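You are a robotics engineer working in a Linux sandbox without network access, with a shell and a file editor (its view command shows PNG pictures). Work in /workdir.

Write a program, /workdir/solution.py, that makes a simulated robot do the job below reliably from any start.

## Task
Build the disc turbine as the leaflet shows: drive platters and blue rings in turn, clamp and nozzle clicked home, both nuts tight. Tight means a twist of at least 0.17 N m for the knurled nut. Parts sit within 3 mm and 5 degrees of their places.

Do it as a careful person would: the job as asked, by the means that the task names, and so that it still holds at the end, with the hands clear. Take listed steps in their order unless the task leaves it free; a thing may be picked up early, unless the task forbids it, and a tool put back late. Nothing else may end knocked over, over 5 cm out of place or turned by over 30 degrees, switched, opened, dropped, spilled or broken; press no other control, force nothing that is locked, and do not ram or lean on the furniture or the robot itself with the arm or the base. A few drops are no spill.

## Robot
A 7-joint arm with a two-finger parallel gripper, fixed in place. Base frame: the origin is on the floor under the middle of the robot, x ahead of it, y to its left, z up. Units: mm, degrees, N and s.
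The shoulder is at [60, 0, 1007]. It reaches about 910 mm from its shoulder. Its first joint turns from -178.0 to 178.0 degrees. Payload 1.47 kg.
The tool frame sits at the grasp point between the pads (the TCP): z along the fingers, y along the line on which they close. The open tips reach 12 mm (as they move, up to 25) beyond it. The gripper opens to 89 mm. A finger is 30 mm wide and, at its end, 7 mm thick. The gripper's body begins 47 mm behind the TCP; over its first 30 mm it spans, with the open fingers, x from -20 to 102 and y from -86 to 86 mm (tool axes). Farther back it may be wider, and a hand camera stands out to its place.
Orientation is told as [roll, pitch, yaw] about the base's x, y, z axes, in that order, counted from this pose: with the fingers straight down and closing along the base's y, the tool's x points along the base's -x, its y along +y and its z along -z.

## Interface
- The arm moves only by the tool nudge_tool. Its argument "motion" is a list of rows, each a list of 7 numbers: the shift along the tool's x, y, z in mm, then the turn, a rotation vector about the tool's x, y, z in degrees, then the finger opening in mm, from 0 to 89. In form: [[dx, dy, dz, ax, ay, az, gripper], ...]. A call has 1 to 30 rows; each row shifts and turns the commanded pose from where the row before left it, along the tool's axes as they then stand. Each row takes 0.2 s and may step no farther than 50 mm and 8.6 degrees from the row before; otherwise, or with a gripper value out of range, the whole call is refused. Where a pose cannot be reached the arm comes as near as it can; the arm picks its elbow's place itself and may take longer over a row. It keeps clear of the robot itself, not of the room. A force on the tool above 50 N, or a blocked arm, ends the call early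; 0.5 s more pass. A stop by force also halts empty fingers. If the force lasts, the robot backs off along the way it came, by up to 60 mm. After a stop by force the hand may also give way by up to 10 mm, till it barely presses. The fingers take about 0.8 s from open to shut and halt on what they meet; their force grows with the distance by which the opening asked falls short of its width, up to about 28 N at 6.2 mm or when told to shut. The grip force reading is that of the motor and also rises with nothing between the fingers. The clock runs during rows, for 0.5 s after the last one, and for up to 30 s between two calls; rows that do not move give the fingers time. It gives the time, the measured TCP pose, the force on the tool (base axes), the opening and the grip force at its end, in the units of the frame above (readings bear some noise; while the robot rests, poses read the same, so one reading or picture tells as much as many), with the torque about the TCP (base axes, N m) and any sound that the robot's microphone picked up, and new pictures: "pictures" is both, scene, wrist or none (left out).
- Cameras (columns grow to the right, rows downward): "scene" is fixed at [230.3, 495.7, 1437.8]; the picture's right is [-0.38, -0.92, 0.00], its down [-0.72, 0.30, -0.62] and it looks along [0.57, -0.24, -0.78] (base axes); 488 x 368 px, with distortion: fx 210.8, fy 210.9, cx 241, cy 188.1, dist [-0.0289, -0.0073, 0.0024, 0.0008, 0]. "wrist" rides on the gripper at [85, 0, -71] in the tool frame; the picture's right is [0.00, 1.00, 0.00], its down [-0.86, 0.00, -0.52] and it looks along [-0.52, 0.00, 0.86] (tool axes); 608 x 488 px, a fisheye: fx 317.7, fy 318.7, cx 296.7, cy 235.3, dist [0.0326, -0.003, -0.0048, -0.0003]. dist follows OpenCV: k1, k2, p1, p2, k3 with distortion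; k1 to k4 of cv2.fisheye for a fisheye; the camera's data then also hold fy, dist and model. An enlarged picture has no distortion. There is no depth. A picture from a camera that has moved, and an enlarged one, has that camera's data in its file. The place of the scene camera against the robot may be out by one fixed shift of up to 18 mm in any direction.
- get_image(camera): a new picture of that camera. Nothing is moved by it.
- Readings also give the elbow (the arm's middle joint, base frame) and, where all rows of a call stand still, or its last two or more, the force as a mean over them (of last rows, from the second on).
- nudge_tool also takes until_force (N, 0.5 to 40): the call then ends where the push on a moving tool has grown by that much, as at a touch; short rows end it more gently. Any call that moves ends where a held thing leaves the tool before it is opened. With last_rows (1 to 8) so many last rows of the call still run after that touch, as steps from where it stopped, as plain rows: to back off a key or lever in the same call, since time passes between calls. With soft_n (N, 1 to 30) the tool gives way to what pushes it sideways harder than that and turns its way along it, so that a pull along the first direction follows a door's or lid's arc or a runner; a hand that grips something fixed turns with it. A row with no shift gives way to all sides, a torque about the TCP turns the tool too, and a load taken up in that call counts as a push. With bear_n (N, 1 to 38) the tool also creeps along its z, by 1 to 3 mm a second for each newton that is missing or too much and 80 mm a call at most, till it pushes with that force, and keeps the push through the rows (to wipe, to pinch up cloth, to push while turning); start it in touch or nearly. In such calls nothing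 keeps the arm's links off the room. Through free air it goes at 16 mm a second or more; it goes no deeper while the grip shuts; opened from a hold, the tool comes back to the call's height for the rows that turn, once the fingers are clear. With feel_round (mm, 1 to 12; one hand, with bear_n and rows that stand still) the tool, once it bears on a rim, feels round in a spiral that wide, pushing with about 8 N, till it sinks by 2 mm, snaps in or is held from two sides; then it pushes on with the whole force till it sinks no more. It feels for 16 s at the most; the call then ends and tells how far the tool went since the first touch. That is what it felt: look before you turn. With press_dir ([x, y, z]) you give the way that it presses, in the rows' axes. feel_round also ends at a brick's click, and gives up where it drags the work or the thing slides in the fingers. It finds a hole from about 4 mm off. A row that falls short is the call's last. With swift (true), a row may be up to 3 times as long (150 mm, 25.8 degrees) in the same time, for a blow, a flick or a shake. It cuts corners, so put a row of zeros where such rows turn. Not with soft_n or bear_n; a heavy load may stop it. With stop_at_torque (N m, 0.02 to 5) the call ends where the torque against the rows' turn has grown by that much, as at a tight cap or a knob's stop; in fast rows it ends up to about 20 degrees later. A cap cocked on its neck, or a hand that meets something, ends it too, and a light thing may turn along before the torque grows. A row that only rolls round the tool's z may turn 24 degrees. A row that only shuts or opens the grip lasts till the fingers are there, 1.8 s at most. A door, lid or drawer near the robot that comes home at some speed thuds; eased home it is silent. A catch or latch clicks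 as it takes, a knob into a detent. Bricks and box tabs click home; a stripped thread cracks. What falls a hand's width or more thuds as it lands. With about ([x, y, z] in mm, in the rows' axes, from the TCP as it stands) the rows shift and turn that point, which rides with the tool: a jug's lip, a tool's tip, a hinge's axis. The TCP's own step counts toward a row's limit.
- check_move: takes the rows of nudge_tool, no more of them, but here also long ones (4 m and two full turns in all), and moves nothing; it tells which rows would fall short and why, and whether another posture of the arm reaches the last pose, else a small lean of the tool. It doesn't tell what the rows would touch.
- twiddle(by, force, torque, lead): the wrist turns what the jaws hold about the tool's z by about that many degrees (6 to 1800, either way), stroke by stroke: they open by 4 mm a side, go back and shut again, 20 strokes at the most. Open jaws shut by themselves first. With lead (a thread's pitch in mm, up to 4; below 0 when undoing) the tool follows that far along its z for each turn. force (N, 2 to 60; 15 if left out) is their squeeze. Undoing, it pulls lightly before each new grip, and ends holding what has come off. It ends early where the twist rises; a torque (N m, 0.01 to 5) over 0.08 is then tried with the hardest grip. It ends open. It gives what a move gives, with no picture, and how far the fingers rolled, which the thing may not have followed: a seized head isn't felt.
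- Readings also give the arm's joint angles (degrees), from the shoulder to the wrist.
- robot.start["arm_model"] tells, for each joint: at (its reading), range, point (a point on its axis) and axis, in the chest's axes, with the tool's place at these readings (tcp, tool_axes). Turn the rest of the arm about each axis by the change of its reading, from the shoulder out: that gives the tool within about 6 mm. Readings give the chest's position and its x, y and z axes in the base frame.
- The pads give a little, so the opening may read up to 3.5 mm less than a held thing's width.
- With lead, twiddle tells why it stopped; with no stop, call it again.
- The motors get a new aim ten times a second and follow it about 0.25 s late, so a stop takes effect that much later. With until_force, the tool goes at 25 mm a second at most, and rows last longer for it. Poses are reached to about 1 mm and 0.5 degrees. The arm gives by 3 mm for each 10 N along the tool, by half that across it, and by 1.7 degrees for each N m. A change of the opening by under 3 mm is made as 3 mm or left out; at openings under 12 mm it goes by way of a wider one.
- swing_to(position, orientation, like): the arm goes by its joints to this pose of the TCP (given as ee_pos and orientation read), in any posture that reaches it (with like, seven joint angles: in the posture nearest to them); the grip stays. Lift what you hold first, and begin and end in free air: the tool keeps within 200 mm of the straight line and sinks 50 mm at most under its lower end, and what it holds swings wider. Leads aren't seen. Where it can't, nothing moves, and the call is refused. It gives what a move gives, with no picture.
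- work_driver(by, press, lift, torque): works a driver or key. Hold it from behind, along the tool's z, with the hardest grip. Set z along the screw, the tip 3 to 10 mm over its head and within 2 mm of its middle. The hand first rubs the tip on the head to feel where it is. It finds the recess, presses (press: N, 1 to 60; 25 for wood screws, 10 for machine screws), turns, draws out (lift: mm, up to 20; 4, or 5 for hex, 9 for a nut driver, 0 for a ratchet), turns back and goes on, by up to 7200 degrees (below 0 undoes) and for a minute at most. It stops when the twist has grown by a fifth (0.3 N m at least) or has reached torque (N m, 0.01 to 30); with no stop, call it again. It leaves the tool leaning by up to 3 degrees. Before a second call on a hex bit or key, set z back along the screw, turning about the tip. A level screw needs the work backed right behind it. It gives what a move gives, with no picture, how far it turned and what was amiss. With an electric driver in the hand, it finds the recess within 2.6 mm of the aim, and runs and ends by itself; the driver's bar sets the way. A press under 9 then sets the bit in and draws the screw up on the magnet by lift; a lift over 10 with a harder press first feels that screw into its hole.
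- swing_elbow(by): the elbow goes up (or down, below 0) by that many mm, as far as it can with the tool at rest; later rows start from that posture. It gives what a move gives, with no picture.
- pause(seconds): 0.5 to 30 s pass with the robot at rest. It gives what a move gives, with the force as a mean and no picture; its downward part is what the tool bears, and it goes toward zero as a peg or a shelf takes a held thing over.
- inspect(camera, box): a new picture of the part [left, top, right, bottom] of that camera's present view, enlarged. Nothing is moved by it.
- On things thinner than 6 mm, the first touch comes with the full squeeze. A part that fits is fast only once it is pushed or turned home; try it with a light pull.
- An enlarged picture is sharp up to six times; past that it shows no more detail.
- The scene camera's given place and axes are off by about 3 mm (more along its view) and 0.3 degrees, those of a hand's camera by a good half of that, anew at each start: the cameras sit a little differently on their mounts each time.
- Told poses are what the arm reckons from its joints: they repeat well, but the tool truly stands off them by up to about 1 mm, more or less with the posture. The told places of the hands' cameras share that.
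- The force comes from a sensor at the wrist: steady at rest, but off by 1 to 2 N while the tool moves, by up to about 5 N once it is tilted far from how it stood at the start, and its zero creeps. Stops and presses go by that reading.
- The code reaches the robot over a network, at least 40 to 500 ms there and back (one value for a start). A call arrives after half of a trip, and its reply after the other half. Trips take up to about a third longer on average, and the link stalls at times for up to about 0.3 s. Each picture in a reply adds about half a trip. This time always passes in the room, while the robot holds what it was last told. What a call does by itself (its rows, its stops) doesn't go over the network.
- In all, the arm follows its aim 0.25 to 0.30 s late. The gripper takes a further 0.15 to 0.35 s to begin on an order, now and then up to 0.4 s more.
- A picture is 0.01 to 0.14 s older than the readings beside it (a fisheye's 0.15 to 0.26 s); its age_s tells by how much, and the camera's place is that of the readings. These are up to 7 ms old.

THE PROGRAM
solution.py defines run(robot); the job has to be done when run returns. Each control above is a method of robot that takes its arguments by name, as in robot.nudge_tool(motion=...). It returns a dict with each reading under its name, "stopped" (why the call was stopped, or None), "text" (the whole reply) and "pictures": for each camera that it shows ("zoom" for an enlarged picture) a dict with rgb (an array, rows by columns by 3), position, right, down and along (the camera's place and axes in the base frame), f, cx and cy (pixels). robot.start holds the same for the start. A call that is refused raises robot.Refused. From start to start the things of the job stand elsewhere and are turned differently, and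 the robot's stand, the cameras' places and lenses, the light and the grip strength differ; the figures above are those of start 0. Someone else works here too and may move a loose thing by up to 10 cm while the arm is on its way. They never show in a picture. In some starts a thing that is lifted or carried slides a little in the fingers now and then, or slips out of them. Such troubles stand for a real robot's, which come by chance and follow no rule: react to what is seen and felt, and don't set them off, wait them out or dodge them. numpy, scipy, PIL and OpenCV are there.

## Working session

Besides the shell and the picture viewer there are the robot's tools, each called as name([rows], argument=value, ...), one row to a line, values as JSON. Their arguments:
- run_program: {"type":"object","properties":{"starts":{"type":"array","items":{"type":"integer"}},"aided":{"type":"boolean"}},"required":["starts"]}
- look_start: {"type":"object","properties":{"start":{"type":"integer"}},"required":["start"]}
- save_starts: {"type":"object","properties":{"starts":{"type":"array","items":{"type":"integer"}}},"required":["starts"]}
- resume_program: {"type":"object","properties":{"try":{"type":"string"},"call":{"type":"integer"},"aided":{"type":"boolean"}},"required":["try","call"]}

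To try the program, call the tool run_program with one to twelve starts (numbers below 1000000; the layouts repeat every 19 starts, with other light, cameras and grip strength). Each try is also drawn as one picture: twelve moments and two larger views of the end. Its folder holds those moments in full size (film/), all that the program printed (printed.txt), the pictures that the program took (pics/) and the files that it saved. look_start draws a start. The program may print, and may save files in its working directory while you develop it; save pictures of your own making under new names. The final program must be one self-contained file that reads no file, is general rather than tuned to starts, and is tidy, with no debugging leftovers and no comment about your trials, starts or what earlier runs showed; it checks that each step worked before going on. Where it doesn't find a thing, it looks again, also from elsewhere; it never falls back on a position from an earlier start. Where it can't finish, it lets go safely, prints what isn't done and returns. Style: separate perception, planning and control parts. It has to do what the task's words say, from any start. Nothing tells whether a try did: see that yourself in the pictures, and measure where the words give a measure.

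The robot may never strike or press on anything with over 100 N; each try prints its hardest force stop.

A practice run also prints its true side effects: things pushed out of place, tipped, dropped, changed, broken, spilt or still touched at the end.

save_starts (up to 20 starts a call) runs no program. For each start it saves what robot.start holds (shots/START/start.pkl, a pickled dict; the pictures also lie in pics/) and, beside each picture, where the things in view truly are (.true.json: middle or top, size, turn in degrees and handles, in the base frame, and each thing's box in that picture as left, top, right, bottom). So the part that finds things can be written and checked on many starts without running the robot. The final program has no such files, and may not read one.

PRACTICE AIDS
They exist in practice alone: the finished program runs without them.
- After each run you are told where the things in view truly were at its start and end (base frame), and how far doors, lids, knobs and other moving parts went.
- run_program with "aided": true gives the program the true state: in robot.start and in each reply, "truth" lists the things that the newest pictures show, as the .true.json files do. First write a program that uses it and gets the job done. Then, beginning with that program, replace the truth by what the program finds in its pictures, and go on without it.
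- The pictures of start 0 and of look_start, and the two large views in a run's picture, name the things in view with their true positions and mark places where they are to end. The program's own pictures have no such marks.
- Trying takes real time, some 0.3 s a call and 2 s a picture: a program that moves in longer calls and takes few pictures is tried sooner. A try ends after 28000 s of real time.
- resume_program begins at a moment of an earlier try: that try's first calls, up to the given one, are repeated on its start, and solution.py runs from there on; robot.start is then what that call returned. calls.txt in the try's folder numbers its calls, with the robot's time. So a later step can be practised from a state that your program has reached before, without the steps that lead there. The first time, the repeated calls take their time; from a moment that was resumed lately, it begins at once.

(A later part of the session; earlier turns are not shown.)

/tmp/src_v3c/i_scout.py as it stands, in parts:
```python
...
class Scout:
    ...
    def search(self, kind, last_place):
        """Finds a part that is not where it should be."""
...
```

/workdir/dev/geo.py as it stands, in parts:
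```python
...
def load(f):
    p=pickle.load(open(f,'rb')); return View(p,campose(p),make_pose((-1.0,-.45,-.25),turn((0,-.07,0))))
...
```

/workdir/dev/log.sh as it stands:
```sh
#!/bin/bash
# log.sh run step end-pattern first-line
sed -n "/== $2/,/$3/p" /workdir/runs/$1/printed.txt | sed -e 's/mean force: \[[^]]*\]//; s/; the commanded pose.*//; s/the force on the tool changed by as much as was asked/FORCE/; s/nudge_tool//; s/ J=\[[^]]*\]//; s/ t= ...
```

run_program(starts=[203,205,206,207,208,217])

```text
start 203: the program ran to its end; ended at 962 s after 392 calls; force stops 0; side effects: none; picture: runs/021_start203/film.png
truly, at the start (base frame, mm): turbine base middle [529.0, 261.0, 779.0], turned 145.0 degrees; rotor hub middle [264.0, 235.0, 759.0], turned -85.0 degrees; drive platter middle [296.0, 379.0, 762.0], turned -41.0 degrees; spacer ring middle [524.0, 70.0, 760.0], turned -47.0 degrees; drive platter middle [394.0, 351.0, 762.0], turned -41.0 degrees; spacer ring middle [566.0, 109.0, 760.0], turned -47.0 degrees; drive platter middle [353.0, 444.0, 762.0], turned -41.0 degrees; spacer ring middle [609.0, 149.0, 760.0], turned -47.0 degrees; drive platter middle [451.0, 416.0, 762.0], turned -41.0 degrees; spacer ring middle [651.0, 188.0, 760.0], turned -47.0 degrees; drive platter middle [410.0, 509.0, 762.0], turned -41.0 degrees; turbine casing middle [624.0, -19.0, 762.0], turned -132.0 degrees; turbine cover middle [797.0, 145.0, 751.0], turned -49.0 degrees; platter clamp middle [387.0, 200.0, 745.0], turned -162.0 degrees; air nozzle middle [747.0, 291.0, 756.0], turned -159.0 degrees; knurled nut middle [684.0, 365.0, 750.0], turned 92.0 degrees
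truly, at the end (base frame, mm): turbine base middle [528.0, 260.0, 779.0], turned 145.0 degrees; drive platter middle [529.0, 260.0, 764.0], turned -38.0 degrees; drive platter middle [528.0, 260.0, 769.0], turned -17.0 degrees; drive platter middle [529.0, 260.0, 775.0], turned -26.0 degrees; drive platter middle [529.0, 260.0, 780.0], turned -56.0 degrees; drive platter middle [528.0, 260.0, 786.0], turned -67.0 degrees; turbine casing middle [522.0, 252.0, 777.0], turned -36.0 degrees; turbine cover middle [529.0, 259.0, 811.0], turned -35.0 degrees; platter clamp middle [528.0, 260.0, 793.0], turned -166.0 degrees; air nozzle middle [498.0, 219.0, 807.0], turned -95.0 degrees; knurled nut middle [486.0, 290.0, 816.0], turned 66.0 degrees; knurled nut middle [570.0, 230.0, 816.0], turned -1.0 degrees; platter holder middle [388.0, 414.0, 753.0], turned -41.0 degrees; ring holder middle [604.0, 145.0, 751.0], turned -47.0 degrees; leaflet middle [753.0, 535.0, 873.0], turned -42.0 degrees
0, -42.7] F=[0.4, 0.0, 0.3] T=[-0.02, 0.07, -0.03] w=35.2 g=0.0 J=[19, 15, 16, 114, -5, 52, -99] mean force: [0.31, -0.08, 0.24]
#391 r2 inspect
     fit nut score 0.69 at [484.74 290.45 806.26] yaw 144.5 tilt 0.8 change [-1.25 -0.15 -6.58  0.34  0.68  0.  ]
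   error [-1.37 -0.08  0.42] 0.8
The turbine is built.
#392 r1 nudge_tool {'motion': 5} t=962.1 p=[484.9, 290.3, 940.6] o=[-0.2, 0.0, -42.7] F=[0.4, -0.1, 0.2] T=[0.01, 0.09, -0.02] w=35.2 g=0.1 J=[18, 10, 17, 109, -4, 61, -100] 
                                                                                                                                                                                                                                                                                                                                                                                                                                                                                                                                                                                                                                                                                                                                                                                                                                                                                                                                                                                                                                                                                                                                                                                                                                                                                                                                                                                                                                                                                                                                                                                                                                                                                                                                                                                                                                                                                                                                                                                                                                                                       real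 1969 calls 393

start 205: the program ran to its end; ended at 858 s after 331 calls; force stops 0; side effects: none; picture: runs/021_start205/film.png
truly, at the start (base frame, mm): turbine base middle [620.0, 188.0, 779.0], turned -74.0 degrees; rotor hub middle [508.0, 154.0, 759.0], turned 0.0 degrees; drive platter middle [498.0, 428.0, 762.0], turned -91.0 degrees; spacer ring middle [437.0, 32.0, 760.0], turned -90.0 degrees; drive platter middle [540.0, 336.0, 762.0], turned -91.0 degrees; spacer ring middle [495.0, 32.0, 760.0], turned -90.0 degrees; drive platter middle [584.0, 428.0, 762.0], turned -91.0 degrees; spacer ring middle [553.0, 32.0, 760.0], turned -90.0 degrees; drive platter middle [626.0, 335.0, 762.0], turned -91.0 degrees; spacer ring middle [611.0, 32.0, 760.0], turned -90.0 degrees; drive platter middle [670.0, 427.0, 762.0], turned -91.0 degrees; turbine casing middle [456.0, -95.0, 762.0], turned 146.0 degrees; turbine cover middle [708.0, -107.0, 751.0], turned -104.0 degrees; platter clamp middle [748.0, 18.0, 745.0], turned 169.0 degrees; air nozzle middle [498.0, 232.0, 756.0], turned 133.0 degrees; knurled nut middle [434.0, 171.0, 750.0], turned 163.0 degrees
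truly, at the end (base frame, mm): turbine base middle [620.0, 188.0, 779.0], turned -74.0 degrees; drive platter middle [620.0, 188.0, 769.0], turned -114.0 degrees; drive platter middle [620.0, 188.0, 764.0], turned -114.0 degrees; drive platter middle [620.0, 188.0, 780.0], turned -129.0 degrees; drive platter middle [620.0, 188.0, 775.0], turned -105.0 degrees; drive platter middle [620.0, 188.0, 786.0], turned -92.0 degrees; turbine casing middle [611.0, 184.0, 777.0], turned -74.0 degrees; turbine cover middle [620.0, 187.0, 811.0], turned -74.0 degrees; platter clamp middle [620.0, 188.0, 793.0], turned -175.0 degrees; air nozzle middle [570.0, 173.0, 807.0], turned 106.0 degrees; knurled nut middle [606.0, 238.0, 816.0], turned 136.0 degrees; knurled nut middle [634.0, 138.0, 816.0], turned 148.0 degrees; platter holder middle [583.0, 382.0, 753.0], turned -91.0 degrees; ring holder middle [547.0, 32.0, 751.0], turned -90.0 degrees; leaflet middle [909.0, 217.0, 873.0], turned -91.0 degrees
, -60.5] F=[0.0, -0.1, -0.5] T=[0.04, 0.04, -0.02] w=34.9 g=0.0 J=[9, 30, 18, 93, -11, 59, -89] mean force: [-0.03, -0.34, -0.24]
#330 r2 inspect
     fit nut score 0.72 at [604.8  239.23 806.85] yaw 106.0 tilt 0.9 change [-0.52  0.94 -5.89  0.65  0.64 -0.  ]
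   error [-0.64  1.06  1.11] 0.9
The turbine is built.
#331 r2 nudge_tool {'motion': 5} t=857.5 p=[606.5, 236.7, 939.7] o=[0.1, -0.7, -60.5] F=[0.2, -0.4, -0.5] T=[0.09, 0.07, -0.02] w=34.9 g=0.0 J=[9, 27, 19, 88, -10, 67, -90] 
                                                                                                                                                                                                                                                                                                                                                                                                                                                                                                                                                                                                                                                                                                                                                                                                                                                                                                                                                                                                                                                                                                                                                                                                                                                                                                                                                                                                                                                                                                                                                                                                                                                                                                                                                                                                                                                                                                                                                                                                                                                                       real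 1787 calls 332

start 206: the program ran to its end; ended at 1248 s after 428 calls; force stops 0; side effects: none; picture: runs/021_start206/film.png
truly, at the start (base frame, mm): turbine base middle [417.0, 197.0, 779.0], turned 52.0 degrees; rotor hub middle [457.0, 519.0, 759.0], turned -96.0 degrees; drive platter middle [194.0, 328.0, 762.0], turned -45.0 degrees; spacer ring middle [497.0, 119.0, 760.0], turned -50.0 degrees; drive platter middle [290.0, 293.0, 762.0], turned -45.0 degrees; spacer ring middle [542.0, 156.0, 760.0], turned -50.0 degrees; drive platter middle [255.0, 388.0, 762.0], turned -45.0 degrees; spacer ring middle [586.0, 192.0, 760.0], turned -50.0 degrees; drive platter middle [351.0, 353.0, 762.0], turned -45.0 degrees; spacer ring middle [631.0, 229.0, 760.0], turned -50.0 degrees; drive platter middle [316.0, 449.0, 762.0], turned -45.0 degrees; turbine casing middle [576.0, 9.0, 762.0], turned 37.0 degrees; turbine cover middle [718.0, 78.0, 751.0], turned -37.0 degrees; platter clamp middle [617.0, 332.0, 745.0], turned -123.0 degrees; air nozzle middle [561.0, 406.0, 756.0], turned -134.0 degrees; knurled nut middle [501.0, 398.0, 750.0], turned -62.0 degrees
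truly, at the end (base frame, mm): turbine base middle [417.0, 197.0, 779.0], turned 52.0 degrees; rotor hub middle [417.0, 197.0, 778.0], turned -119.0 degrees; turbine casing middle [425.0, 191.0, 777.0], turned 52.0 degrees; turbine cover middle [417.0, 197.0, 811.0], turned 52.0 degrees; platter clamp middle [417.0, 197.0, 793.0], turned -131.0 degrees; air nozzle middle [457.0, 165.0, 808.0], turned -126.0 degrees; knurled nut middle [385.0, 156.0, 816.0], turned -144.0 degrees; knurled nut middle [449.0, 238.0, 816.0], turned -7.0 degrees; ring holder middle [582.0, 189.0, 751.0], turned -50.0 degrees; platter holder middle [288.0, 356.0, 753.0], turned -45.0 degrees; leaflet middle [698.0, 505.0, 873.0], turned -41.0 degrees
5.3] F=[-0.3, -0.2, 0.6] T=[0.06, -0.05, -0.01] w=34.9 g=0.0 J=[42, 4, -10, 127, 1, 49, -124] mean force: [-0.16, -0.2, 0.68]
#427 r2 inspect
     fit nut score 0.75 at [448.81 238.36 806.51] yaw 52.1 tilt 0.8 change [-0.49  0.49 -6.83 -0.59  0.49 -0.  ]
   error [-0.57  0.38  0.17] 0.8
The turbine is built.
#428 r2 nudge_tool {'motion': 5} t=1247.5 p=[448.8, 238.8, 940.4] o=[-0.3, -0.1, -25.3] F=[-0.1, -0.2, 0.6] T=[0.05, -0.02, -0.01] w=34.9 g=0.1 J=[41, -1, -10, 122, 0, 59, -123] 
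                                                                                                                                                                                                                                                                                                                                                                                                                                                                                                                                                                                                                                                                                                                                                                                                                                                                                                                                                                                                                                                                                                                                                                                                                                                                                                                                                                                                                                                                                                                                                                                                                                                                                                                                                                                                                                                                                                                                                                                                                                                                       real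 2620 calls 429

start 207: the program ran to its end; ended at 857 s after 332 calls; force stops 0; side effects: none; picture: runs/021_start207/film.png
truly, at the start (base frame, mm): turbine base middle [527.0, 218.0, 779.0], turned -47.0 degrees; rotor hub middle [453.0, 86.0, 759.0], turned -125.0 degrees; drive platter middle [333.0, 359.0, 762.0], turned -44.0 degrees; spacer ring middle [534.0, 13.0, 760.0], turned -45.0 degrees; drive platter middle [429.0, 327.0, 762.0], turned -44.0 degrees; spacer ring middle [575.0, 54.0, 760.0], turned -45.0 degrees; drive platter middle [393.0, 422.0, 762.0], turned -44.0 degrees; spacer ring middle [616.0, 95.0, 760.0], turned -45.0 degrees; drive platter middle [489.0, 389.0, 762.0], turned -44.0 degrees; spacer ring middle [657.0, 136.0, 760.0], turned -45.0 degrees; drive platter middle [452.0, 484.0, 762.0], turned -44.0 degrees; turbine casing middle [655.0, -79.0, 762.0], turned -129.0 degrees; turbine cover middle [765.0, 83.0, 751.0], turned 142.0 degrees; platter clamp middle [712.0, 16.0, 745.0], turned 37.0 degrees; air nozzle middle [708.0, 222.0, 756.0], turned 108.0 degrees; knurled nut middle [643.0, 260.0, 750.0], turned -55.0 degrees
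truly, at the end (base frame, mm): turbine base middle [527.0, 218.0, 779.0], turned -47.0 degrees; drive platter middle [527.0, 218.0, 764.0], turned -37.0 degrees; drive platter middle [528.0, 218.0, 769.0], turned -33.0 degrees; drive platter middle [528.0, 218.0, 775.0], turned -41.0 degrees; drive platter middle [528.0, 217.0, 780.0], turned -61.0 degrees; drive platter middle [527.0, 217.0, 786.0], turned -70.0 degrees; turbine casing middle [519.0, 211.0, 777.0], turned -47.0 degrees; turbine cover middle [527.0, 218.0, 811.0], turned 133.0 degrees; air nozzle middle [489.0, 183.0, 807.0], turned 132.0 degrees; knurled nut middle [563.0, 180.0, 816.0], turned -59.0 degrees; knurled nut middle [492.0, 256.0, 816.0], turned -72.0 degrees; platter holder middle [426.0, 390.0, 753.0], turned -44.0 degrees; ring holder middle [612.0, 91.0, 751.0], turned -45.0 degrees; leaflet middle [774.0, 410.0, 873.0], turned -42.0 degrees
 -29.5] F=[0.4, 0.9, -0.3] T=[-0.14, 0.07, -0.01] w=34.9 g=0.0 J=[0, 14, 32, 117, -10, 51, -113] mean force: [0.41, 0.76, -0.22]
#331 r2 inspect
     fit nut score 0.75 at [491.08 256.97 806.65] yaw 132.8 tilt 0.7 change [-0.68  0.54 -6.09  0.56  0.35  0.  ]
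   error [-0.75  0.64  0.91] 0.7
The turbine is built.
#332 r2 nudge_tool {'motion': 5} t=856.5 p=[491.6, 255.6, 939.9] o=[0.0, -0.4, -29.5] F=[0.5, 1.0, -0.1] T=[-0.15, 0.08, -0.01] w=34.9 g=0.2 J=[-1, 9, 33, 113, -6, 60, -116] 
                                                                                                                                                                                                                                                                                                                                                                                                                                                                                                                                                                                                                                                                                                                                                                                                                                                                                                                                                                                                                                                                                                                                                                                                                                                                                                                                                                                                                                                                                                                                                                                                                                                                                                                                                                                                                                                                                                                                                                                                                                                                       real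 1816 calls 333

start 208: the program ran to its end; ended at 785 s after 338 calls; force stops 0; side effects: none; picture: runs/021_start208/film.png
truly, at the start (base frame, mm): turbine base middle [486.0, 401.0, 779.0], turned -52.0 degrees; rotor hub middle [490.0, 139.0, 759.0], turned -42.0 degrees; drive platter middle [237.0, 492.0, 762.0], turned -46.0 degrees; spacer ring middle [551.0, 231.0, 760.0], turned -39.0 degrees; drive platter middle [331.0, 455.0, 762.0], turned -46.0 degrees; spacer ring middle [587.0, 276.0, 760.0], turned -39.0 degrees; drive platter middle [299.0, 552.0, 762.0], turned -46.0 degrees; spacer ring middle [624.0, 321.0, 760.0], turned -39.0 degrees; drive platter middle [393.0, 515.0, 762.0], turned -46.0 degrees; spacer ring middle [660.0, 366.0, 760.0], turned -39.0 degrees; drive platter middle [361.0, 611.0, 762.0], turned -46.0 degrees; turbine casing middle [625.0, 124.0, 762.0], turned -60.0 degrees; turbine cover middle [761.0, 285.0, 751.0], turned -139.0 degrees; platter clamp middle [402.0, 188.0, 745.0], turned -154.0 degrees; air nozzle middle [444.0, 298.0, 756.0], turned 28.0 degrees; knurled nut middle [400.0, 286.0, 750.0], turned -66.0 degrees
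truly, at the end (base frame, mm): turbine base middle [486.0, 401.0, 779.0], turned -52.0 degrees; drive platter middle [486.0, 401.0, 764.0], turned -150.0 degrees; drive platter middle [486.0, 402.0, 769.0], turned -49.0 degrees; drive platter middle [486.0, 401.0, 775.0], turned -99.0 degrees; drive platter middle [486.0, 401.0, 780.0], turned -58.0 degrees; drive platter middle [486.0, 401.0, 786.0], turned -69.0 degrees; turbine casing middle [478.0, 395.0, 777.0], turned -52.0 degrees; turbine cover middle [486.0, 401.0, 811.0], turned -52.0 degrees; platter clamp middle [486.0, 401.0, 793.0], turned -137.0 degrees; air nozzle middle [446.0, 369.0, 807.0], turned 68.0 degrees; knurled nut middle [518.0, 360.0, 816.0], turned -100.0 degrees; knurled nut middle [453.0, 442.0, 816.0], turned -156.0 degrees; platter holder middle [331.0, 518.0, 753.0], turned -46.0 degrees; ring holder middle [620.0, 317.0, 751.0], turned -39.0 degrees; leaflet middle [780.0, 563.0, 873.0], turned -51.0 degrees
, -0.1, -24.2] F=[0.0, -0.2, 0.3] T=[0.03, 0.0, 0.02] w=35.0 g=0.0 J=[26, 31, 27, 94, -16, 59, -98] mean force: [-0.09, -0.28, 0.41]
#337 r2 inspect
     fit nut score 0.75 at [452.34 443.28 806.63] yaw 128.0 tilt 0.7 change [-1.17  0.42 -6.    0.43  0.61 -0.  ]
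   error [-1.28  0.5   1.  ] 0.7
The turbine is built.
#338 r1 nudge_tool {'motion': 5} t=784.8 p=[452.2, 442.4, 939.9] o=[0.2, -0.1, -24.2] F=[0.1, -0.3, 0.2] T=[0.04, 0.0, 0.0] w=35.0 g=0.0 J=[26, 27, 29, 89, -14, 68, -99] 
                                                                                                                                                                                                                                                                                                                                                                                                                                                                                                                                                                                                                                                                                                                                                                                                                                                                                                                                                                                                                                                                                                                                                                                                                                                                                                                                                                                                                                                                                                                                                                                                                                                                                                                                                                                                                                                                                                                                                                                                                                                                       real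 1633 calls 339

start 217: the program ran to its end; ended at 942 s after 335 calls; force stops 0; side effects: none; picture: runs/021_start217/film.png
truly, at the start (base frame, mm): turbine base middle [531.0, -139.0, 779.0], turned -83.0 degrees; rotor hub middle [276.0, -117.0, 759.0], turned -56.0 degrees; drive platter middle [366.0, 110.0, 762.0], turned -85.0 degrees; spacer ring middle [360.0, -272.0, 760.0], turned -90.0 degrees; drive platter middle [417.0, 22.0, 762.0], turned -85.0 degrees; spacer ring middle [418.0, -273.0, 760.0], turned -90.0 degrees; drive platter middle [451.0, 118.0, 762.0], turned -85.0 degrees; spacer ring middle [476.0, -273.0, 760.0], turned -90.0 degrees; drive platter middle [502.0, 30.0, 762.0], turned -85.0 degrees; spacer ring middle [534.0, -274.0, 760.0], turned -90.0 degrees; drive platter middle [537.0, 126.0, 762.0], turned -85.0 degrees; turbine casing middle [424.0, -379.0, 762.0], turned 172.0 degrees; turbine cover middle [589.0, -405.0, 751.0], turned -31.0 degrees; platter clamp middle [323.0, -209.0, 745.0], turned 71.0 degrees; air nozzle middle [385.0, -76.0, 756.0], turned 38.0 degrees; knurled nut middle [341.0, -111.0, 750.0], turned -133.0 degrees
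truly, at the end (base frame, mm): turbine base middle [530.0, -139.0, 779.0], turned -83.0 degrees; drive platter middle [531.0, -140.0, 764.0], turned 163.0 degrees; drive platter middle [531.0, -139.0, 769.0], turned -78.0 degrees; drive platter middle [531.0, -139.0, 775.0], turned -78.0 degrees; drive platter middle [531.0, -139.0, 780.0], turned -77.0 degrees; drive platter middle [531.0, -139.0, 786.0], turned -118.0 degrees; turbine casing middle [521.0, -140.0, 777.0], turned -83.0 degrees; turbine cover middle [530.0, -139.0, 811.0], turned -83.0 degrees; air nozzle middle [479.0, -145.0, 807.0], turned 37.0 degrees; knurled nut middle [537.0, -190.0, 816.0], turned -149.0 degrees; knurled nut middle [524.0, -87.0, 816.0], turned 2.0 degrees; platter holder middle [456.0, 72.0, 753.0], turned -85.0 degrees; ring holder middle [470.0, -273.0, 751.0], turned -90.0 degrees; leaflet middle [786.0, -200.0, 873.0], turned -89.0 degrees
, -76.0] F=[-1.1, 0.5, 0.3] T=[-0.08, -0.16, 0.0] w=34.7 g=0.1 J=[-17, 7, 7, 124, -1, 49, -113] mean force: [-1.25, 0.48, 0.33]
#334 r3 inspect
     fit nut score 0.74 at [523.39 -85.75 805.9 ] yaw 96.8 tilt 0.8 change [-0.54  0.65 -6.24  0.75  0.28 -0.  ]
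   error [-0.59  0.79  0.76] 0.8
The turbine is built.
#335 r2 nudge_tool {'motion': 5} t=941.8 p=[523.8, -85.6, 940.1] o=[-0.1, -0.3, -76.0] F=[-1.2, 0.3, 0.0] T=[-0.05, -0.19, -0.01] w=34.7 g=0.1 J=[-17, 2, 7, 119, -1, 59, -114] 
                                                                                                                                                                                                                                                                                                                                                                                                                                                                                                                                                                                                                                                                                                                                                                                                                                                                                                                                                                                                                                                                                                                                                                                                                                                                                                                                                                                                                                                                                                                                                                                                                                                                                                                                                                                                                                                                                                                                                                                                                                                                       real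 1945 calls 336
```

```bash
cd /workdir; for s in 203 205 206 207 208 217; do echo "--- $s"; grep -E "^[a-z]+( [0-9])?: " runs/021_start$s/printed.txt; grep -o "heard: .*" runs/021_start$s/printed.txt | cut -c1-100; done; W=200 dev/log.sh 021_start205 "nut 2" "built" | tail -32
```

```text
--- 203
cover: it is no longer where it was seen
heard: snap
heard: snap
--- 205
heard: snap
heard: snap
--- 206
nut 1: the fingers did not close on it
heard: snap
heard: snap
--- 207
heard: snap
heard: snap
--- 208
heard: snap
heard: snap
--- 217
heard: snap
heard: snap
 fit nut score 0.73 at [604.14 237.78 845.07] yaw -3.5 tilt 0.8 change [ 0.41 -0.06 -0.29 0.02 0.75 -0.03]
 fit base score 0.61 at [619.77 188.19 739.94] yaw 106.0 tilt 0.0 change [ 0.28 0.26 0.21 -0.01 0. -0.22]
 fit base score 0.61 at [619.77 188.19 739.95] yaw 106.0 tilt 0.0 change [ 0.28 0.26 0.21 -0.01 0. -0.22]
#305 {23,uf: 6.0} p=[605.9,238.0,846.5] o=[0.2,-0.3,-46.7] F=[-0.4,-0.2,-0.2] T=[0.12,0.04,0.0] w=23.1 stopped in row 20: FORCE
 lower [0.1 0.3 6.5]
#306 {6} p=[606.1,238.0,846.0] o=[-0.3,-0.6,-10.1] F=[0.5,-0.1,-0.3] T=[0.09,0.05,0.0] w=22.8 
#307 {12,'stop_at_torque': 0.07} p=[605.9,238.4,845.9] o=[-0.5,0.1,69.8] F=[0.6,0.0,-0.9] T=[0.1,0.0,-0.01] w=22.8 
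#308 {16} p=[605.8,237.8,846.5] o=[-0.2,-0.6,-10.0] F=[-1.1,-0.8,1.2] T=[0.09,-0.01,-0.01] w=23.1 
#309 {12,'stop_at_torque': 0.08} p=[605.8,238.4,845.2] o=[-0.6,0.2,69.8] F=[0.2,0.3,-0.5] T=[0.04,0.04,-0.02] w=22.8 
#310 {16} p=[606.1,238.0,844.2] o=[-0.1,-0.6,-10.1] F=[0.1,-0.4,-0.8] T=[0.13,0.05,0.0] w=23.1 
#311 {12,'stop_at_torque': 0.07} p=[606.1,239.2,844.2] o=[-0.6,0.0,69.7] F=[3.1,1.7,-1.0] T=[0.15,0.0,0.02] w=22.8 
#312 {16} p=[606.1,238.2,844.1] o=[-0.1,-0.4,-10.2] F=[0.0,0.2,-0.8] T=[0.1,-0.01,0.01] w=23.1 
#313 {12,'stop_at_torque': 0.07} p=[606.1,239.0,843.2] o=[-0.5,-0.2,69.6] F=[3.9,2.7,-0.6] T=[0.15,-0.03,0.01] w=22.8 
#314 {16} p=[606.1,238.0,843.8] o=[0.0,-0.7,-10.1] F=[-0.7,0.0,1.3] T=[0.07,-0.01,0.0] w=23.1 
#315 {12,'stop_at_torque': 0.07} p=[606.1,236.9,843.6] o=[0.6,-0.1,-83.5] F=[0.8,-1.1,0.1] T=[0.09,0.07,-0.02] w=22.8 stopped in row 5: the torque grew by the amount asked
#316 {8} p=[605.0,238.3,843.2] o=[-0.3,-0.7,-10.3] F=[-1.5,-2.8,-0.5] T=[0.08,0.04,0.01] w=23.1 
#317 {30,'stop_at_torque': 0.28} p=[605.3,238.9,842.8] o=[0.3,-0.7,-68.2] F=[0.2,-0.4,-0.4] T=[0.1,0.07,0.02] w=23.1 
#318 {7} p=[605.5,238.3,842.8] o=[-0.6,-0.6,-10.3] F=[-1.5,-3.3,-0.8] T=[0.1,-0.02,0.0] w=23.1 
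#319 {12,'stop_at_torque': 0.07} p=[606.2,239.8,843.0] o=[-0.6,0.1,69.2] F=[2.3,-2.4,-0.5] T=[0.04,-0.03,0.03] w=22.8 
#320 {16} p=[605.1,238.1,842.1] o=[-0.2,-0.6,-10.6] F=[-1.5,-2.8,0.0] T=[0.04,0.04,-0.01] w=23.1 
#321 {12,'stop_at_torque': 0.08} p=[605.5,238.5,842.0] o=[-0.9,0.3,69.2] F=[2.0,-2.5,0.0] T=[0.01,-0.05,-0.01] w=22.8 
#322 {16} p=[605.1,238.2,841.8] o=[-0.4,-0.6,-10.4] F=[-1.5,-3.3,0.0] T=[0.08,0.05,-0.01] w=23.1 
#323 {12,'stop_at_torque': 0.08} p=[605.9,238.3,841.4] o=[-0.6,0.3,69.4] F=[0.4,-3.6,-0.5] T=[0.03,0.03,-0.01] w=22.8 
#324 {16} p=[605.5,238.5,841.2] o=[-0.6,-0.5,-10.5] F=[-1.5,-2.9,0.4] T=[0.09,0.03,-0.01] w=23.1 
#325 {12,'stop_at_torque': 0.08} p=[605.3,238.0,840.8] o=[0.6,0.3,-151.5] F=[-0.9,-2.4,-0.4] T=[0.03,-0.05,-0.01] w=22.8 stopped in row 8: the torque grew by the amount asked
#326 {11} p=[606.7,238.0,840.4] o=[-0.2,-0.5,-10.0] F=[-0.7,-2.1,-0.5] T=[0.07,-0.01,-0.01] w=23.1 
#327 {30,'stop_at_torque': 0.28} p=[606.3,237.3,840.8] o=[0.1,-0.7,-60.5] F=[-1.1,-1.1,-0.3] T=[0.04,0.04,-0.13] w=22.8 stopped in row 28: the torque grew by the amount asked
#328 {1} p=[606.3,237.3,840.9] o=[0.1,-0.7,-60.5] F=[-0.1,-0.2,-0.2] T=[0.06,0.02,-0.02] w=34.9 
#329 {6} p=[606.6,236.8,880.2] o=[0.1,-0.7,-60.5] F=[0.0,-0.1,-0.5] T=[0.04,0.04,-0.02] w=34.9 
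 fit nut score 0.72 at [604.8 239.23 806.85] yaw 106.0 tilt 0.9 change [-0.52 0.94 -5.89 0.65 0.64 -0. ]
 error [-0.64 1.06 1.11] 0.9
The turbine is built.
```

View /workdir/runs/021_start206/film.png

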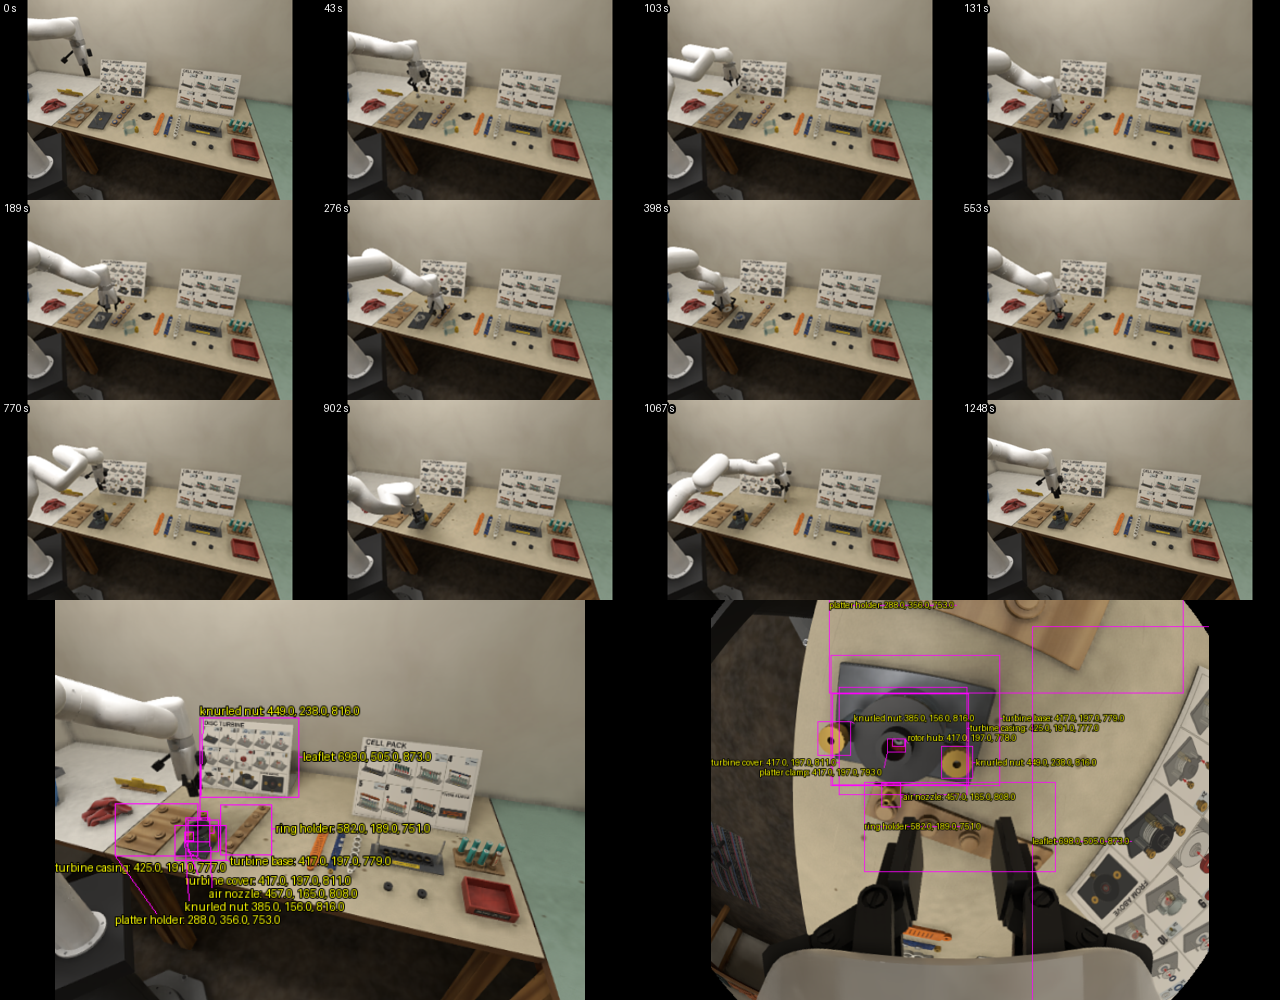

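```bash
cd /workdir; python3 - <<'E'
import pickle,glob,re
import numpy as np
for f in sorted(glob.glob('runs/018*/log.pkl')+glob.glob('runs/021*/log.pkl')):
    L=pickle.load(open(f,'rb')); out=[]
    for i,(n,k,r) in enumerate(L):
        if k.get('stop_at_torque',0)>0.19:
            m=re.search(r'row (\d+)',r['stopped'] or '')
            y0=L[i-1][2]['orientation'][2]; y1=r['orientation'][2]
            row=re.search(r'stopped in row (\d+)',r['text'])
            out.append(f"{k['stop_at_torque']:.2f} row {row and row[1]} turned {(y0-y1)%360:.0f} Tz {r['ft_torque'][2]} w {r['width']}")
            if r['stopped']: last=r['text']
    print(f[5:17],' | '.join(out))
print(last)
E
grep -n "twiddle\|loosen\|breakaway" dev/*.py | head
```

```text
018_start191 0.31 row 18 turned 32 Tz -0.09 w 22.8 | 0.28 row 13 turned 22 Tz -0.03 w 22.8
018_start198 
018_start200 0.28 row 11 turned 20 Tz -0.05 w 22.8 | 0.28 row None turned 58 Tz 0.01 w 22.4 | 0.27 row None turned 58 Tz 0.01 w 22.8 | 0.26 row None turned 58 Tz 0.02 w 22.8 | 0.25 row None turned 58 Tz 0.04 w 22.8 | 0.24 row None turned 58 Tz 0.02 w 22.8 | 0.23 row None turned 58 Tz 0.03 w 22.8 | 0.22 row None turned 58 Tz 0.03 w 22.8 | 0.21 row None turned 58 Tz 0.03 w 22.8 | 0.20 row None turned 58 Tz 0.02 w 22.8 | 0.28 row 18 turned 31 Tz -0.02 w 22.8
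018_start201 0.30 row None turned 58 Tz 0.18 w 23.2 | 0.28 row 13 turned 23 Tz 0.01 w 22.8 | 0.34 row None turned 58 Tz 0.13 w 23.2 | 0.29 row None turned 58 Tz 0.19 w 23.2 | 0.29 row 30 turned 57 Tz -0.02 w 22.8
018_start202 0.28 row 15 turned 26 Tz -0.03 w 22.7 | 0.28 row 28 turned 51 Tz -0.02 w 22.7
018_start204 0.30 row 14 turned 25 Tz -0.05 w 22.9 | 0.28 row 29 turned 54 Tz -0.04 w 22.9
021_start203 0.28 row None turned 58 Tz 0.16 w 23.2 | 0.32 row 11 turned 18 Tz -0.05 w 22.7 | 0.29 row 19 turned 33 Tz -0.06 w 22.7
021_start205 0.29 row 15 turned 28 Tz -0.08 w 22.8 | 0.28 row None turned 58 Tz 0.02 w 23.1 | 0.28 row 28 turned 50 Tz -0.13 w 22.8
021_start206 0.28 row None turned 58 Tz 0.05 w 22.7 | 0.27 row 3 turned 4 Tz 0.03 w 22.7 | 0.33 row None turned 58 Tz 0.04 w 23.0 | 0.33 row None turned 57 Tz 0.07 w 23.0 | 0.27 row 6 turned 10 Tz -0.01 w 22.7
021_start207 0.32 row None turned 58 Tz 0.16 w 23.2 | 0.27 row 15 turned 26 Tz -0.02 w 22.8 | 0.28 row 17 turned 31 Tz -0.06 w 22.8
021_start208 0.28 row 10 turned 16 Tz -0.08 w 22.8 | 0.28 row 24 turned 43 Tz -0.05 w 22.8
021_start217 0.28 row 19 turned 35 Tz -0.04 w 22.8 | 0.28 row None turned 57 Tz 0.21 w 22.8 | 0.28 row 15 turned 28 Tz -0.01 w 22.8
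time_s: 935.0
ee_pos: [523.4, -85.7, 839.6]
orientation: [-0.2, -0.2, -76.1]
wrist_force: [-1.3, 0.3, 0.3]
ft_torque: [-0.02, -0.1, -0.01]
width: 22.8
grip_force: 27.7
joint angles: [-17.1, 10.8, 6.9, 126.5, -2.3, 42.9, -112.6]
elbow: [163.1, -25.0, 1284.9]
joints allow a turn about the tool's z of: [290.0, -60.0]
chest position: [-0.1, -0.1, 1007.1]
chest axes: [[1.0, 0.0, 0.0], [0.0, 1.0, 0.0], [0.0, 0.0, 1.0]]
stopped in row 15: the torque grew by the amount asked; the commanded pose is now the measured one
```

```bash
cd /workdir; W=175 dev/log.sh 021_start206 "nut 1" "built" | sed 's/the torque grew by the amount asked/TORQUE/; s/stop_at_torque/sat/' | awk '!/\{1[0-9]\} p=.*w=2[23]/' | head -120
```

```text
== nut 1
 grasps 48 cost 0.8 lean 0 side 45 0.1s
#284 {10} p=[500.6,397.8,879.7] o=[0.0,-0.2,132.3] F=[-0.1,0.0,0.3] T=[0.0,-0.03,-0.01] w=34.9 
 fit nut score 0.72 at [501.45 397.97 741.01] yaw -0.0 tilt 0.0 change [ 1.05 -0.3 0.67 -0. -0. -0. ]
#286 {20,uf: 6.0} p=[501.3,397.4,796.6] o=[0.0,-0.2,132.3] F=[0.0,-0.1,0.4] T=[0.02,-0.01,-0.01] w=34.9 
 lower [-0.2 -0.6 20.4]
 fit nut score 0.71 at [501.6 397.95 740.51] yaw -0.0 tilt 0.0 change [ 0.15 -0.01 -0.5 -0. -0. -0.01]
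#288 {8,uf: 6.0} p=[501.4,397.6,775.2] o=[0.0,-0.2,132.3] F=[0.0,0.1,0.6] T=[-0.01,0.0,-0.02] w=34.9 
 lower [-0.2 -0.4 -0.5]
#289 {1} p=[501.4,397.6,774.6] o=[0.0,-0.2,132.3] F=[0.0,0.1,0.3] T=[-0.01,0.0,-0.01] w=0.0 
nut 1: the fingers did not close on it
#290 {1} p=[501.4,397.6,774.6] o=[0.0,-0.2,132.3] F=[0.0,0.1,0.3] T=[-0.01,0.0,-0.01] w=34.9 
#291 {9} p=[501.8,397.9,879.3] o=[-0.1,-0.2,132.3] F=[-0.1,-0.1,0.3] T=[0.02,-0.02,-0.02] w=34.9 
#292 {5} p=[501.8,397.8,879.2] o=[-0.1,-0.2,132.3] F=[-0.2,-0.1,0.2] T=[0.02,-0.03,-0.02] w=34.9 
#293 {8} p=[505.8,401.6,899.5] o=[0.1,0.2,106.9] F=[0.1,0.0,0.1] T=[0.0,0.0,-0.01] w=88.9 
#295 {30} p=[506.2,401.3,899.5] o=[0.1,0.1,-25.7] F=[0.0,-0.1,0.7] T=[0.02,0.01,-0.01] w=88.9 
#296 {3} p=[506.2,401.6,899.8] o=[0.1,0.0,-23.1] F=[0.1,0.0,0.5] T=[0.01,0.0,-0.02] w=88.9 
 stray nut near [501. 398. 756.] score 0.00 mid [501.32 397.69 766.51] tilt 0 30s
#298 {18} p=[-24.5,483.4,949.4] o=[-0.1,9.9,9.9] F=[-0.2,-0.2,0.3] T=[0.06,-0.05,-0.04] w=88.9 
#300 {8} p=[145.1,483.2,949.6] o=[-0.1,9.7,-9.9] F=[0.0,-0.1,0.4] T=[0.03,-0.04,-0.03] w=88.9 
#302 {8} p=[305.3,424.1,949.7] o=[0.0,10.2,-30.1] F=[0.2,-0.1,0.3] T=[0.01,0.0,-0.02] w=88.9 
#304 {8} p=[435.1,314.9,950.4] o=[0.0,9.9,-50.1] F=[0.0,-0.1,0.3] T=[0.02,-0.04,-0.02] w=88.9 
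#306 {8} p=[519.9,167.1,950.2] o=[0.1,10.1,-70.0] F=[-0.1,-0.1,0.3] T=[0.0,-0.05,-0.01] w=88.9 
#308 {8} p=[549.5,-0.4,950.1] o=[-0.1,9.9,-90.2] F=[0.2,-0.1,0.3] T=[0.0,0.01,0.01] w=88.9 
#310 {8} p=[520.1,-167.5,950.5] o=[0.1,10.0,-110.0] F=[0.1,0.2,0.3] T=[-0.05,0.01,0.01] w=88.9 
#312 {8} p=[434.6,-314.7,950.7] o=[0.1,10.1,-129.7] F=[-0.2,0.0,0.2] T=[-0.01,-0.04,0.0] w=88.9 
#314 {8} p=[304.3,-423.8,950.5] o=[0.2,10.2,-150.3] F=[-0.2,0.0,0.1] T=[-0.01,-0.03,0.01] w=88.9 
#316 {22} p=[489.2,237.6,979.3] o=[-0.1,-0.1,-61.3] F=[0.1,-0.2,0.3] T=[0.04,0.0,-0.01] w=88.9 
#317 swing_to {'position': [489.15,237.03,980.0],'orientation': [0.0,0.0,-61.12],'like': [28.93,0.0,0.0,110.0,0.0,70.0,-89.95]} p=[489.2,236.9,979.8] o=[-0.2,0.0,-61.2] F=[0.1
#318 {8} p=[559.3,333.9,900.5] o=[0.2,-0.1,-31.3] F=[0.0,-0.1,0.4] T=[0.03,-0.01,0.0] w=88.9 
#320 {30} p=[558.9,334.0,900.6] o=[-0.2,-0.1,101.5] F=[0.1,0.0,0.5] T=[0.02,-0.02,-0.02] w=88.9 
#321 {3} p=[559.3,334.1,900.2] o=[-0.2,-0.1,99.1] F=[0.1,-0.2,0.3] T=[0.04,0.0,-0.01] w=88.9 
 stray nut near [554. 330. 745.] score 0.56 mid [554.55 327.32 751.75] tilt 90 15s
 grasps 760 cost 39.1 lean 31 side 80 1.5s
#323 {19} p=[540.3,338.6,881.1] o=[-15.2,59.2,122.4] F=[-0.7,-0.3,0.7] T=[0.1,0.04,0.09] w=34.9 
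 fit nut score 0.70 at [561.66 320.25 751.85] yaw -134.8 tilt 90.0 change [-0.35 0.32 0.1 0.25 0.25 -0.09]
#325 {20,uf: 6.0} p=[540.8,338.9,799.4] o=[-14.8,58.7,122.3] F=[-0.5,-0.3,0.6] T=[0.11,0.06,0.08] w=34.9 
 lower [ 1. 0.3 29.7]
 fit nut score 0.64 at [561.63 320.26 752.03] yaw -134.8 tilt 90.0 change [-0.03 0.02 0.17 -0.06 -0.06 -0.07]
#327 {9,uf: 6.0} p=[540.9,339.4,770.4] o=[-14.8,58.7,122.3] F=[-0.4,-0.4,0.6] T=[0.11,0.05,0.1] w=34.9 
 lower [1.1 0.8 0.6]
#328 {1} p=[540.9,339.4,770.3] o=[-14.8,58.7,122.3] F=[-0.3,-0.2,0.7] T=[0.11,0.04,0.08] w=23.0 
#330 {29} p=[388.0,139.3,879.8] o=[0.2,-30.7,94.6] F=[0.0,-0.4,-0.3] T=[0.01,-0.05,0.03] w=23.0 
 fit nut score 0.77 at [386.29 156.59 851.19] yaw -167.7 tilt 0.2 change [ 1.12 0.24 -0.08 -0. 0.02 0.01]
 fit base score 0.59 at [417.45 197.65 739.95] yaw 52.0 tilt 0.0 change [-0.32 0.07 -0.38 0. -0. -0. ]
 fit base score 0.59 at [417.45 197.65 739.95] yaw 52.0 tilt 0.0 change [-0.32 0.07 -0.38 0. -0. -0. ]
#333 {24,uf: 6.0} p=[387.7,139.3,847.2] o=[-0.2,-30.4,94.4] F=[-0.3,-0.5,0.5] T=[-0.04,-0.05,0.02] w=23.0 stopped in row 15: FORCE
 lower [ 0.6 -0.1 12.2]
#334 {4} p=[387.5,139.3,853.5] o=[-0.2,-30.4,94.4] F=[-0.1,-0.3,-0.3] T=[-0.01,-0.06,0.02] w=23.0 
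 fit nut score 0.78 at [386.12 157.12 824.15] yaw -168.3 tilt 0.3 change [-0.25 -0.09 0.9 -0.01 0.1 0.22]
#336 {18,uf: 6.0} p=[387.5,138.5,845.9] o=[-0.2,-30.4,94.9] F=[0.0,-0.6,0.0] T=[-0.03,-0.03,0.03] w=23.0 stopped in row 10: FORCE
 lower [ 0.4 -0.2 10.3]
#337 {4} p=[387.8,139.1,852.5] o=[-0.3,-30.4,94.9] F=[0.3,-0.5,0.0] T=[-0.01,-0.02,0.04] w=23.0 
 fit nut score 0.78 at [386.33 156.67 823.3 ] yaw -168.2 tilt 1.1 change [-0.01 -0.03 -0.17 -0.03 0.86 0.41]
#339 {18,uf: 6.0} p=[387.7,138.3,846.1] o=[0.0,-31.3,94.8] F=[-0.4,-0.5,0.8] T=[-0.05,-0.05,0.02] w=23.0 stopped in row 10: FORCE
 lower [ 0.1 -0.3 10.9]
#340 {4} p=[387.8,138.6,851.7] o=[0.0,-31.4,94.8] F=[0.0,-0.3,-0.1] T=[-0.02,-0.05,0.02] w=23.0 
 fit nut score 0.77 at [386.13 156.62 823. ] yaw -168.1 tilt 0.4 change [-0.1 0.01 -0.16 -0. 0.26 0. ]
#342 {18,uf: 6.0} p=[387.5,138.5,845.6] o=[-0.3,-31.7,95.0] F=[0.2,-0.2,-0.2] T=[-0.03,-0.03,0.03] w=23.0 stopped in row 11: FORCE
 lower [ 0.9 -0.4 10.7]
#343 {4} p=[386.7,138.6,852.2] o=[-0.4,-31.7,95.0] F=[0.1,-0.2,-0.3] T=[-0.02,-0.03,0.03] w=23.0 
 fit nut score 0.79 at [384.97 157.43 823.49] yaw -168.6 tilt 1.1 change [-0.69 0.11 0.55 -0.03 1.12 0.55]
#345 {18,uf: 6.0} p=[387.2,137.1,840.2] o=[-0.5,-32.9,95.6] F=[0.2,-0.1,0.6] T=[0.02,-0.04,0.03] w=23.0 stopped in row 15: FORCE
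 lower [-0.2 0.6 5.5]
#346 {1} p=[387.2,137.1,840.2] o=[-0.5,-32.9,95.6] F=[-0.1,-0.2,0.4] T=[-0.03,-0.05,0.02] w=35.3 
#347 {6} p=[387.7,136.3,880.5] o=[-0.7,-32.9,96.0] F=[0.0,-0.2,0.4] T=[-0.03,-0.05,0.02] w=35.3 
#348 {12} p=[385.1,156.9,900.3] o=[-0.2,0.0,90.8] F=[0.1,0.0,0.4] T=[0.03,0.01,-0.02] w=35.3 
 fit nut score 0.76 at [385.53 155.72 813.05] yaw 52.0 tilt 0.8 change [-0.04 -0.82 -0.29 -0.55 -0.55 0. ]
 error [ 0.06 -0.92 6.71] 0.8
 grasps 48 cost 5.9 lean 0 side 300 0.1s
#350 {5} p=[385.4,156.4,880.1] o=[-0.2,0.0,85.8] F=[0.2,-0.1,0.5] T=[0.03,0.03,-0.01] w=35.3 
#351 {10,uf: 6.0} p=[385.2,156.1,848.0] o=[-0.2,0.0,85.8] F=[0.0,-0.1,0.7] T=[0.03,0.0,-0.01] w=35.3 
 lower [-0.2 0.2 -0.3]
#352 {1} p=[385.7,156.3,848.4] o=[0.2,-0.2,85.8] F=[1.2,0.2,0.8] T=[0.03,-0.01,-0.01] w=23.0 
#353 {13,uf: 5.0} p=[385.7,156.3,848.5] o=[0.2,-0.2,85.7] F=[0.6,0.2,0.8] T=[0.04,-0.02,-0.01] w=23.0 stopped in row 3: FORCE
#355 {12,'sat': 0.1} p=[385.6,156.5,848.6] o=[-0.2,-0.2,70.5] F=[0.8,2.7,0.6] T=[0.07,0.0,0.02] w=22.7 
#357 {12,'sat': 0.1} p=[385.7,156.9,847.9] o=[-0.2,-0.2,70.2] F=[2.3,3.2,0.6] T=[0.12,0.0,0.01] w=22.7 
#359 {12,'sat': 0.1} p=[385.4,156.0,847.2] o=[-0.2,-0.1,70.6] F=[2.9,2.7,0.6] T=[0.13,-0.05,0.0] w=22.3 
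#361 {12,'sat': 0.11} p=[385.4,156.8,846.1] o=[-0.3,-0.4,70.7] F=[3.3,3.7,0.6] T=[0.15,-0.04,0.0] w=22.7 
#363 {12,'sat': 0.11} p=[385.4,156.5,846.1] o=[-0.2,-0.1,70.4] F=[2.8,1.8,1.4] T=[0.08,-0.06,-0.01] w=22.7 
#365 {12,'sat': 0.1} p=[385.6,156.3,844.9] o=[-0.1,-0.2,70.7] F=[2.7,1.4,0.7] T=[0.1,0.01,0.01] w=22.7 
#367 {12,'sat': 0.1} p=[385.6,156.9,844.6] o=[0.0,-0.2,70.6] F=[3.4,1.7,0.7] T=[0.08,-0.06,0.01] w=22.7 
#369 {12,'sat': 0.07} p=[385.5,156.0,843.5] o=[-0.3,-0.2,71.5] F=[0.1,-0.5,0.9] T=[0.04,-0.02,-0.06] w=22.7 stopped in row 12: TORQUE
#371 {30,'sat': 0.28} p=[385.9,155.5,843.3] o=[0.0,0.1,-66.9] F=[0.1,1.0,0.8] T=[0.03,0.0,0.05] w=22.7 
#372 {7} p=[385.7,156.1,843.2] o=[0.0,0.0,-8.8] F=[-0.3,0.8,0.8] T=[0.04,-0.03,0.0] w=22.7 
#373 {12,'sat': 0.07} p=[385.9,156.0,843.2] o=[0.1,0.1,-17.0] F=[-0.3,-0.1,0.9] T=[0.03,0.01,-0.01] w=23.0 stopped in row 2: TORQUE
#374 {5} p=[385.5,156.1,843.0] o=[0.2,0.1,-9.1] F=[0.1,2.5,0.7] T=[0.05,-0.04,0.01] w=22.3 
#375 {30,'sat': 0.27} p=[385.7,156.0,842.9] o=[0.3,0.1,-13.1] F=[0.9,0.8,0.5] T=[-0.09,0.06,0.03] w=22.7 stopped in row 3: TORQUE
#376 {1} p=[385.7,156.0,842.9] o=[0.2,0.1,-13.1] F=[0.1,-0.2,0.5] T=[0.06,0.01,0.0] w=34.9 
#377 {6} p=[386.1,156.1,880.5] o=[0.3,0.1,-13.1] F=[0.1,0.0,0.4] T=[0.02,0.0,-0.01] w=34.9 
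 fit nut score 0.73 at [384.17 156.31 806.58] yaw 52.0 tilt 0.7 change [-1.22 -0.45 -6.76 0.61 0.42 0. ]
 error [-1.3 -0.33 0.24] 0.7
== nut 2
 grasps 912 cost 14.4 lean 15 side 187 1.0s
#379 {27} p=[783.1,238.4,879.9] o=[0.0,15.1,-154.4] F=[-0.3,-0.1,0.5] T=[0.0,-0.02,0.03] w=34.9 
 fit nut score 0.64 at [784.8 238.7 741.52] yaw 0.0 tilt 0.0 change [ 1.04 -0.61 1.19 0. -0. 0. ]
#381 {20,uf: 6.0} p=[784.3,238.1,797.6] o=[0.0,15.1,-154.3] F=[-0.2,0.1,0.8] T=[-0.04,-0.01,0.02] w=34.9 
 lower [-0.5 -0.6 17.5]
 fit nut score 0.70 at [785. 239.09 741.4 ] yaw 0.0 tilt 0.0 change [ 0.19 0.39 -0.12 0. -0. 0. ]
#383 {7,uf: 6.0} p=[784.7,238.2,779.7] o=[0.0,15.1,-154.3] F=[-0.1,-0.3,0.3] T=[0.0,0.01,0.03] w=34.9 
 lower [-0.3 -0.9 -0.2]
#384 {1} p=[784.6,238.6,780.1] o=[0.0,15.2,-154.3] F=[-0.1,-0.1,0.4] T=[-0.03,0.01,0.02] w=23.0 
#386 {21} p=[448.8,237.3,880.2] o=[-0.2,15.2,-92.2] F=[-0.2,0.1,-0.1] T=[-0.02,-0.05,0.01] w=23.0 
 fit nut score 0.76 at [448.72 238.65 841.64] yaw 61.8 tilt 1.0 change [0.62 0.02 0.03 0.03 0.91 0.34]
 fit base score 0.76 at [417.47 196.93 740.53] yaw 52.1 tilt 0.0 change [ 0.02 -0.72 0.2 0. -0. 0.09]
 fit base score 0.63 at [416.8 196.06 740.56] yaw 52.1 tilt 0.0 change [-0.65 -1.59 0.23 0. -0. 0.05]
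#389 {22,uf: 6.0} p=[449.3,237.4,851.6] o=[0.2,14.2,-91.7] F=[1.2,1.1,0.5] T=[0.02,-0.07,0.02] w=22.7 stopped in row 17: FORCE
 lower [0. 0.2 6.7]
#390 {1} p=[448.6,237.1,852.2] o=[0.2,14.3,-91.7] F=[-0.1,0.0,0.4] T=[-0.02,-0.04,0.02] w=34.9 
#391 {6} p=[448.9,236.7,879.9] o=[0.2,14.3,-91.7] F=[-0.2,-0.1,0.4] T=[0.0,-0.05,0.0] w=34.9 
 fit nut score 0.70 at [448.83 239.27 814.05] yaw 52.1 tilt 1.1 change [-0.58 1.09 0.72 1.09 -0.11 0. ]
 error [-0.56 1.29 7.72] 1.1
 grasps 48 cost 5.7 lean 0 side 300 0.1s
#393 {28} p=[448.1,239.2,880.7] o=[0.1,0.2,91.6] F=[-0.2,0.0,0.6] T=[0.02,-0.03,-0.01] w=34.9 
#394 {10,uf: 6.0} p=[448.3,238.8,849.4] o=[0.1,0.2,91.6] F=[0.2,-0.1,0.5] T=[0.04,0.02,0.0] w=34.9 
 lower [-0.5 -0.2 0.1]
#395 {1} p=[449.3,238.9,849.7] o=[-0.1,0.2,91.6] F=[2.6,0.3,0.6] T=[0.04,-0.08,0.0] w=22.3 
#396 {14,uf: 5.0} p=[449.4,238.9,849.7] o=[0.0,0.2,91.6] F=[0.2,-0.1,1.2] T=[0.02,-0.09,-0.01] w=22.3 stopped in row 4: FORCE
#398 {12,'sat': 0.07} p=[449.6,239.0,849.3] o=[-0.1,0.0,64.0] F=[3.0,-1.3,0.5] T=[0.1,0.01,0.01] w=22.3 
#400 {12,'sat': 0.09} p=[449.6,238.9,848.3] o=[0.1,0.0,64.0] F=[3.4,-0.7,0.6] T=[-0.01,-0.1,0.02] w=22.3 
```

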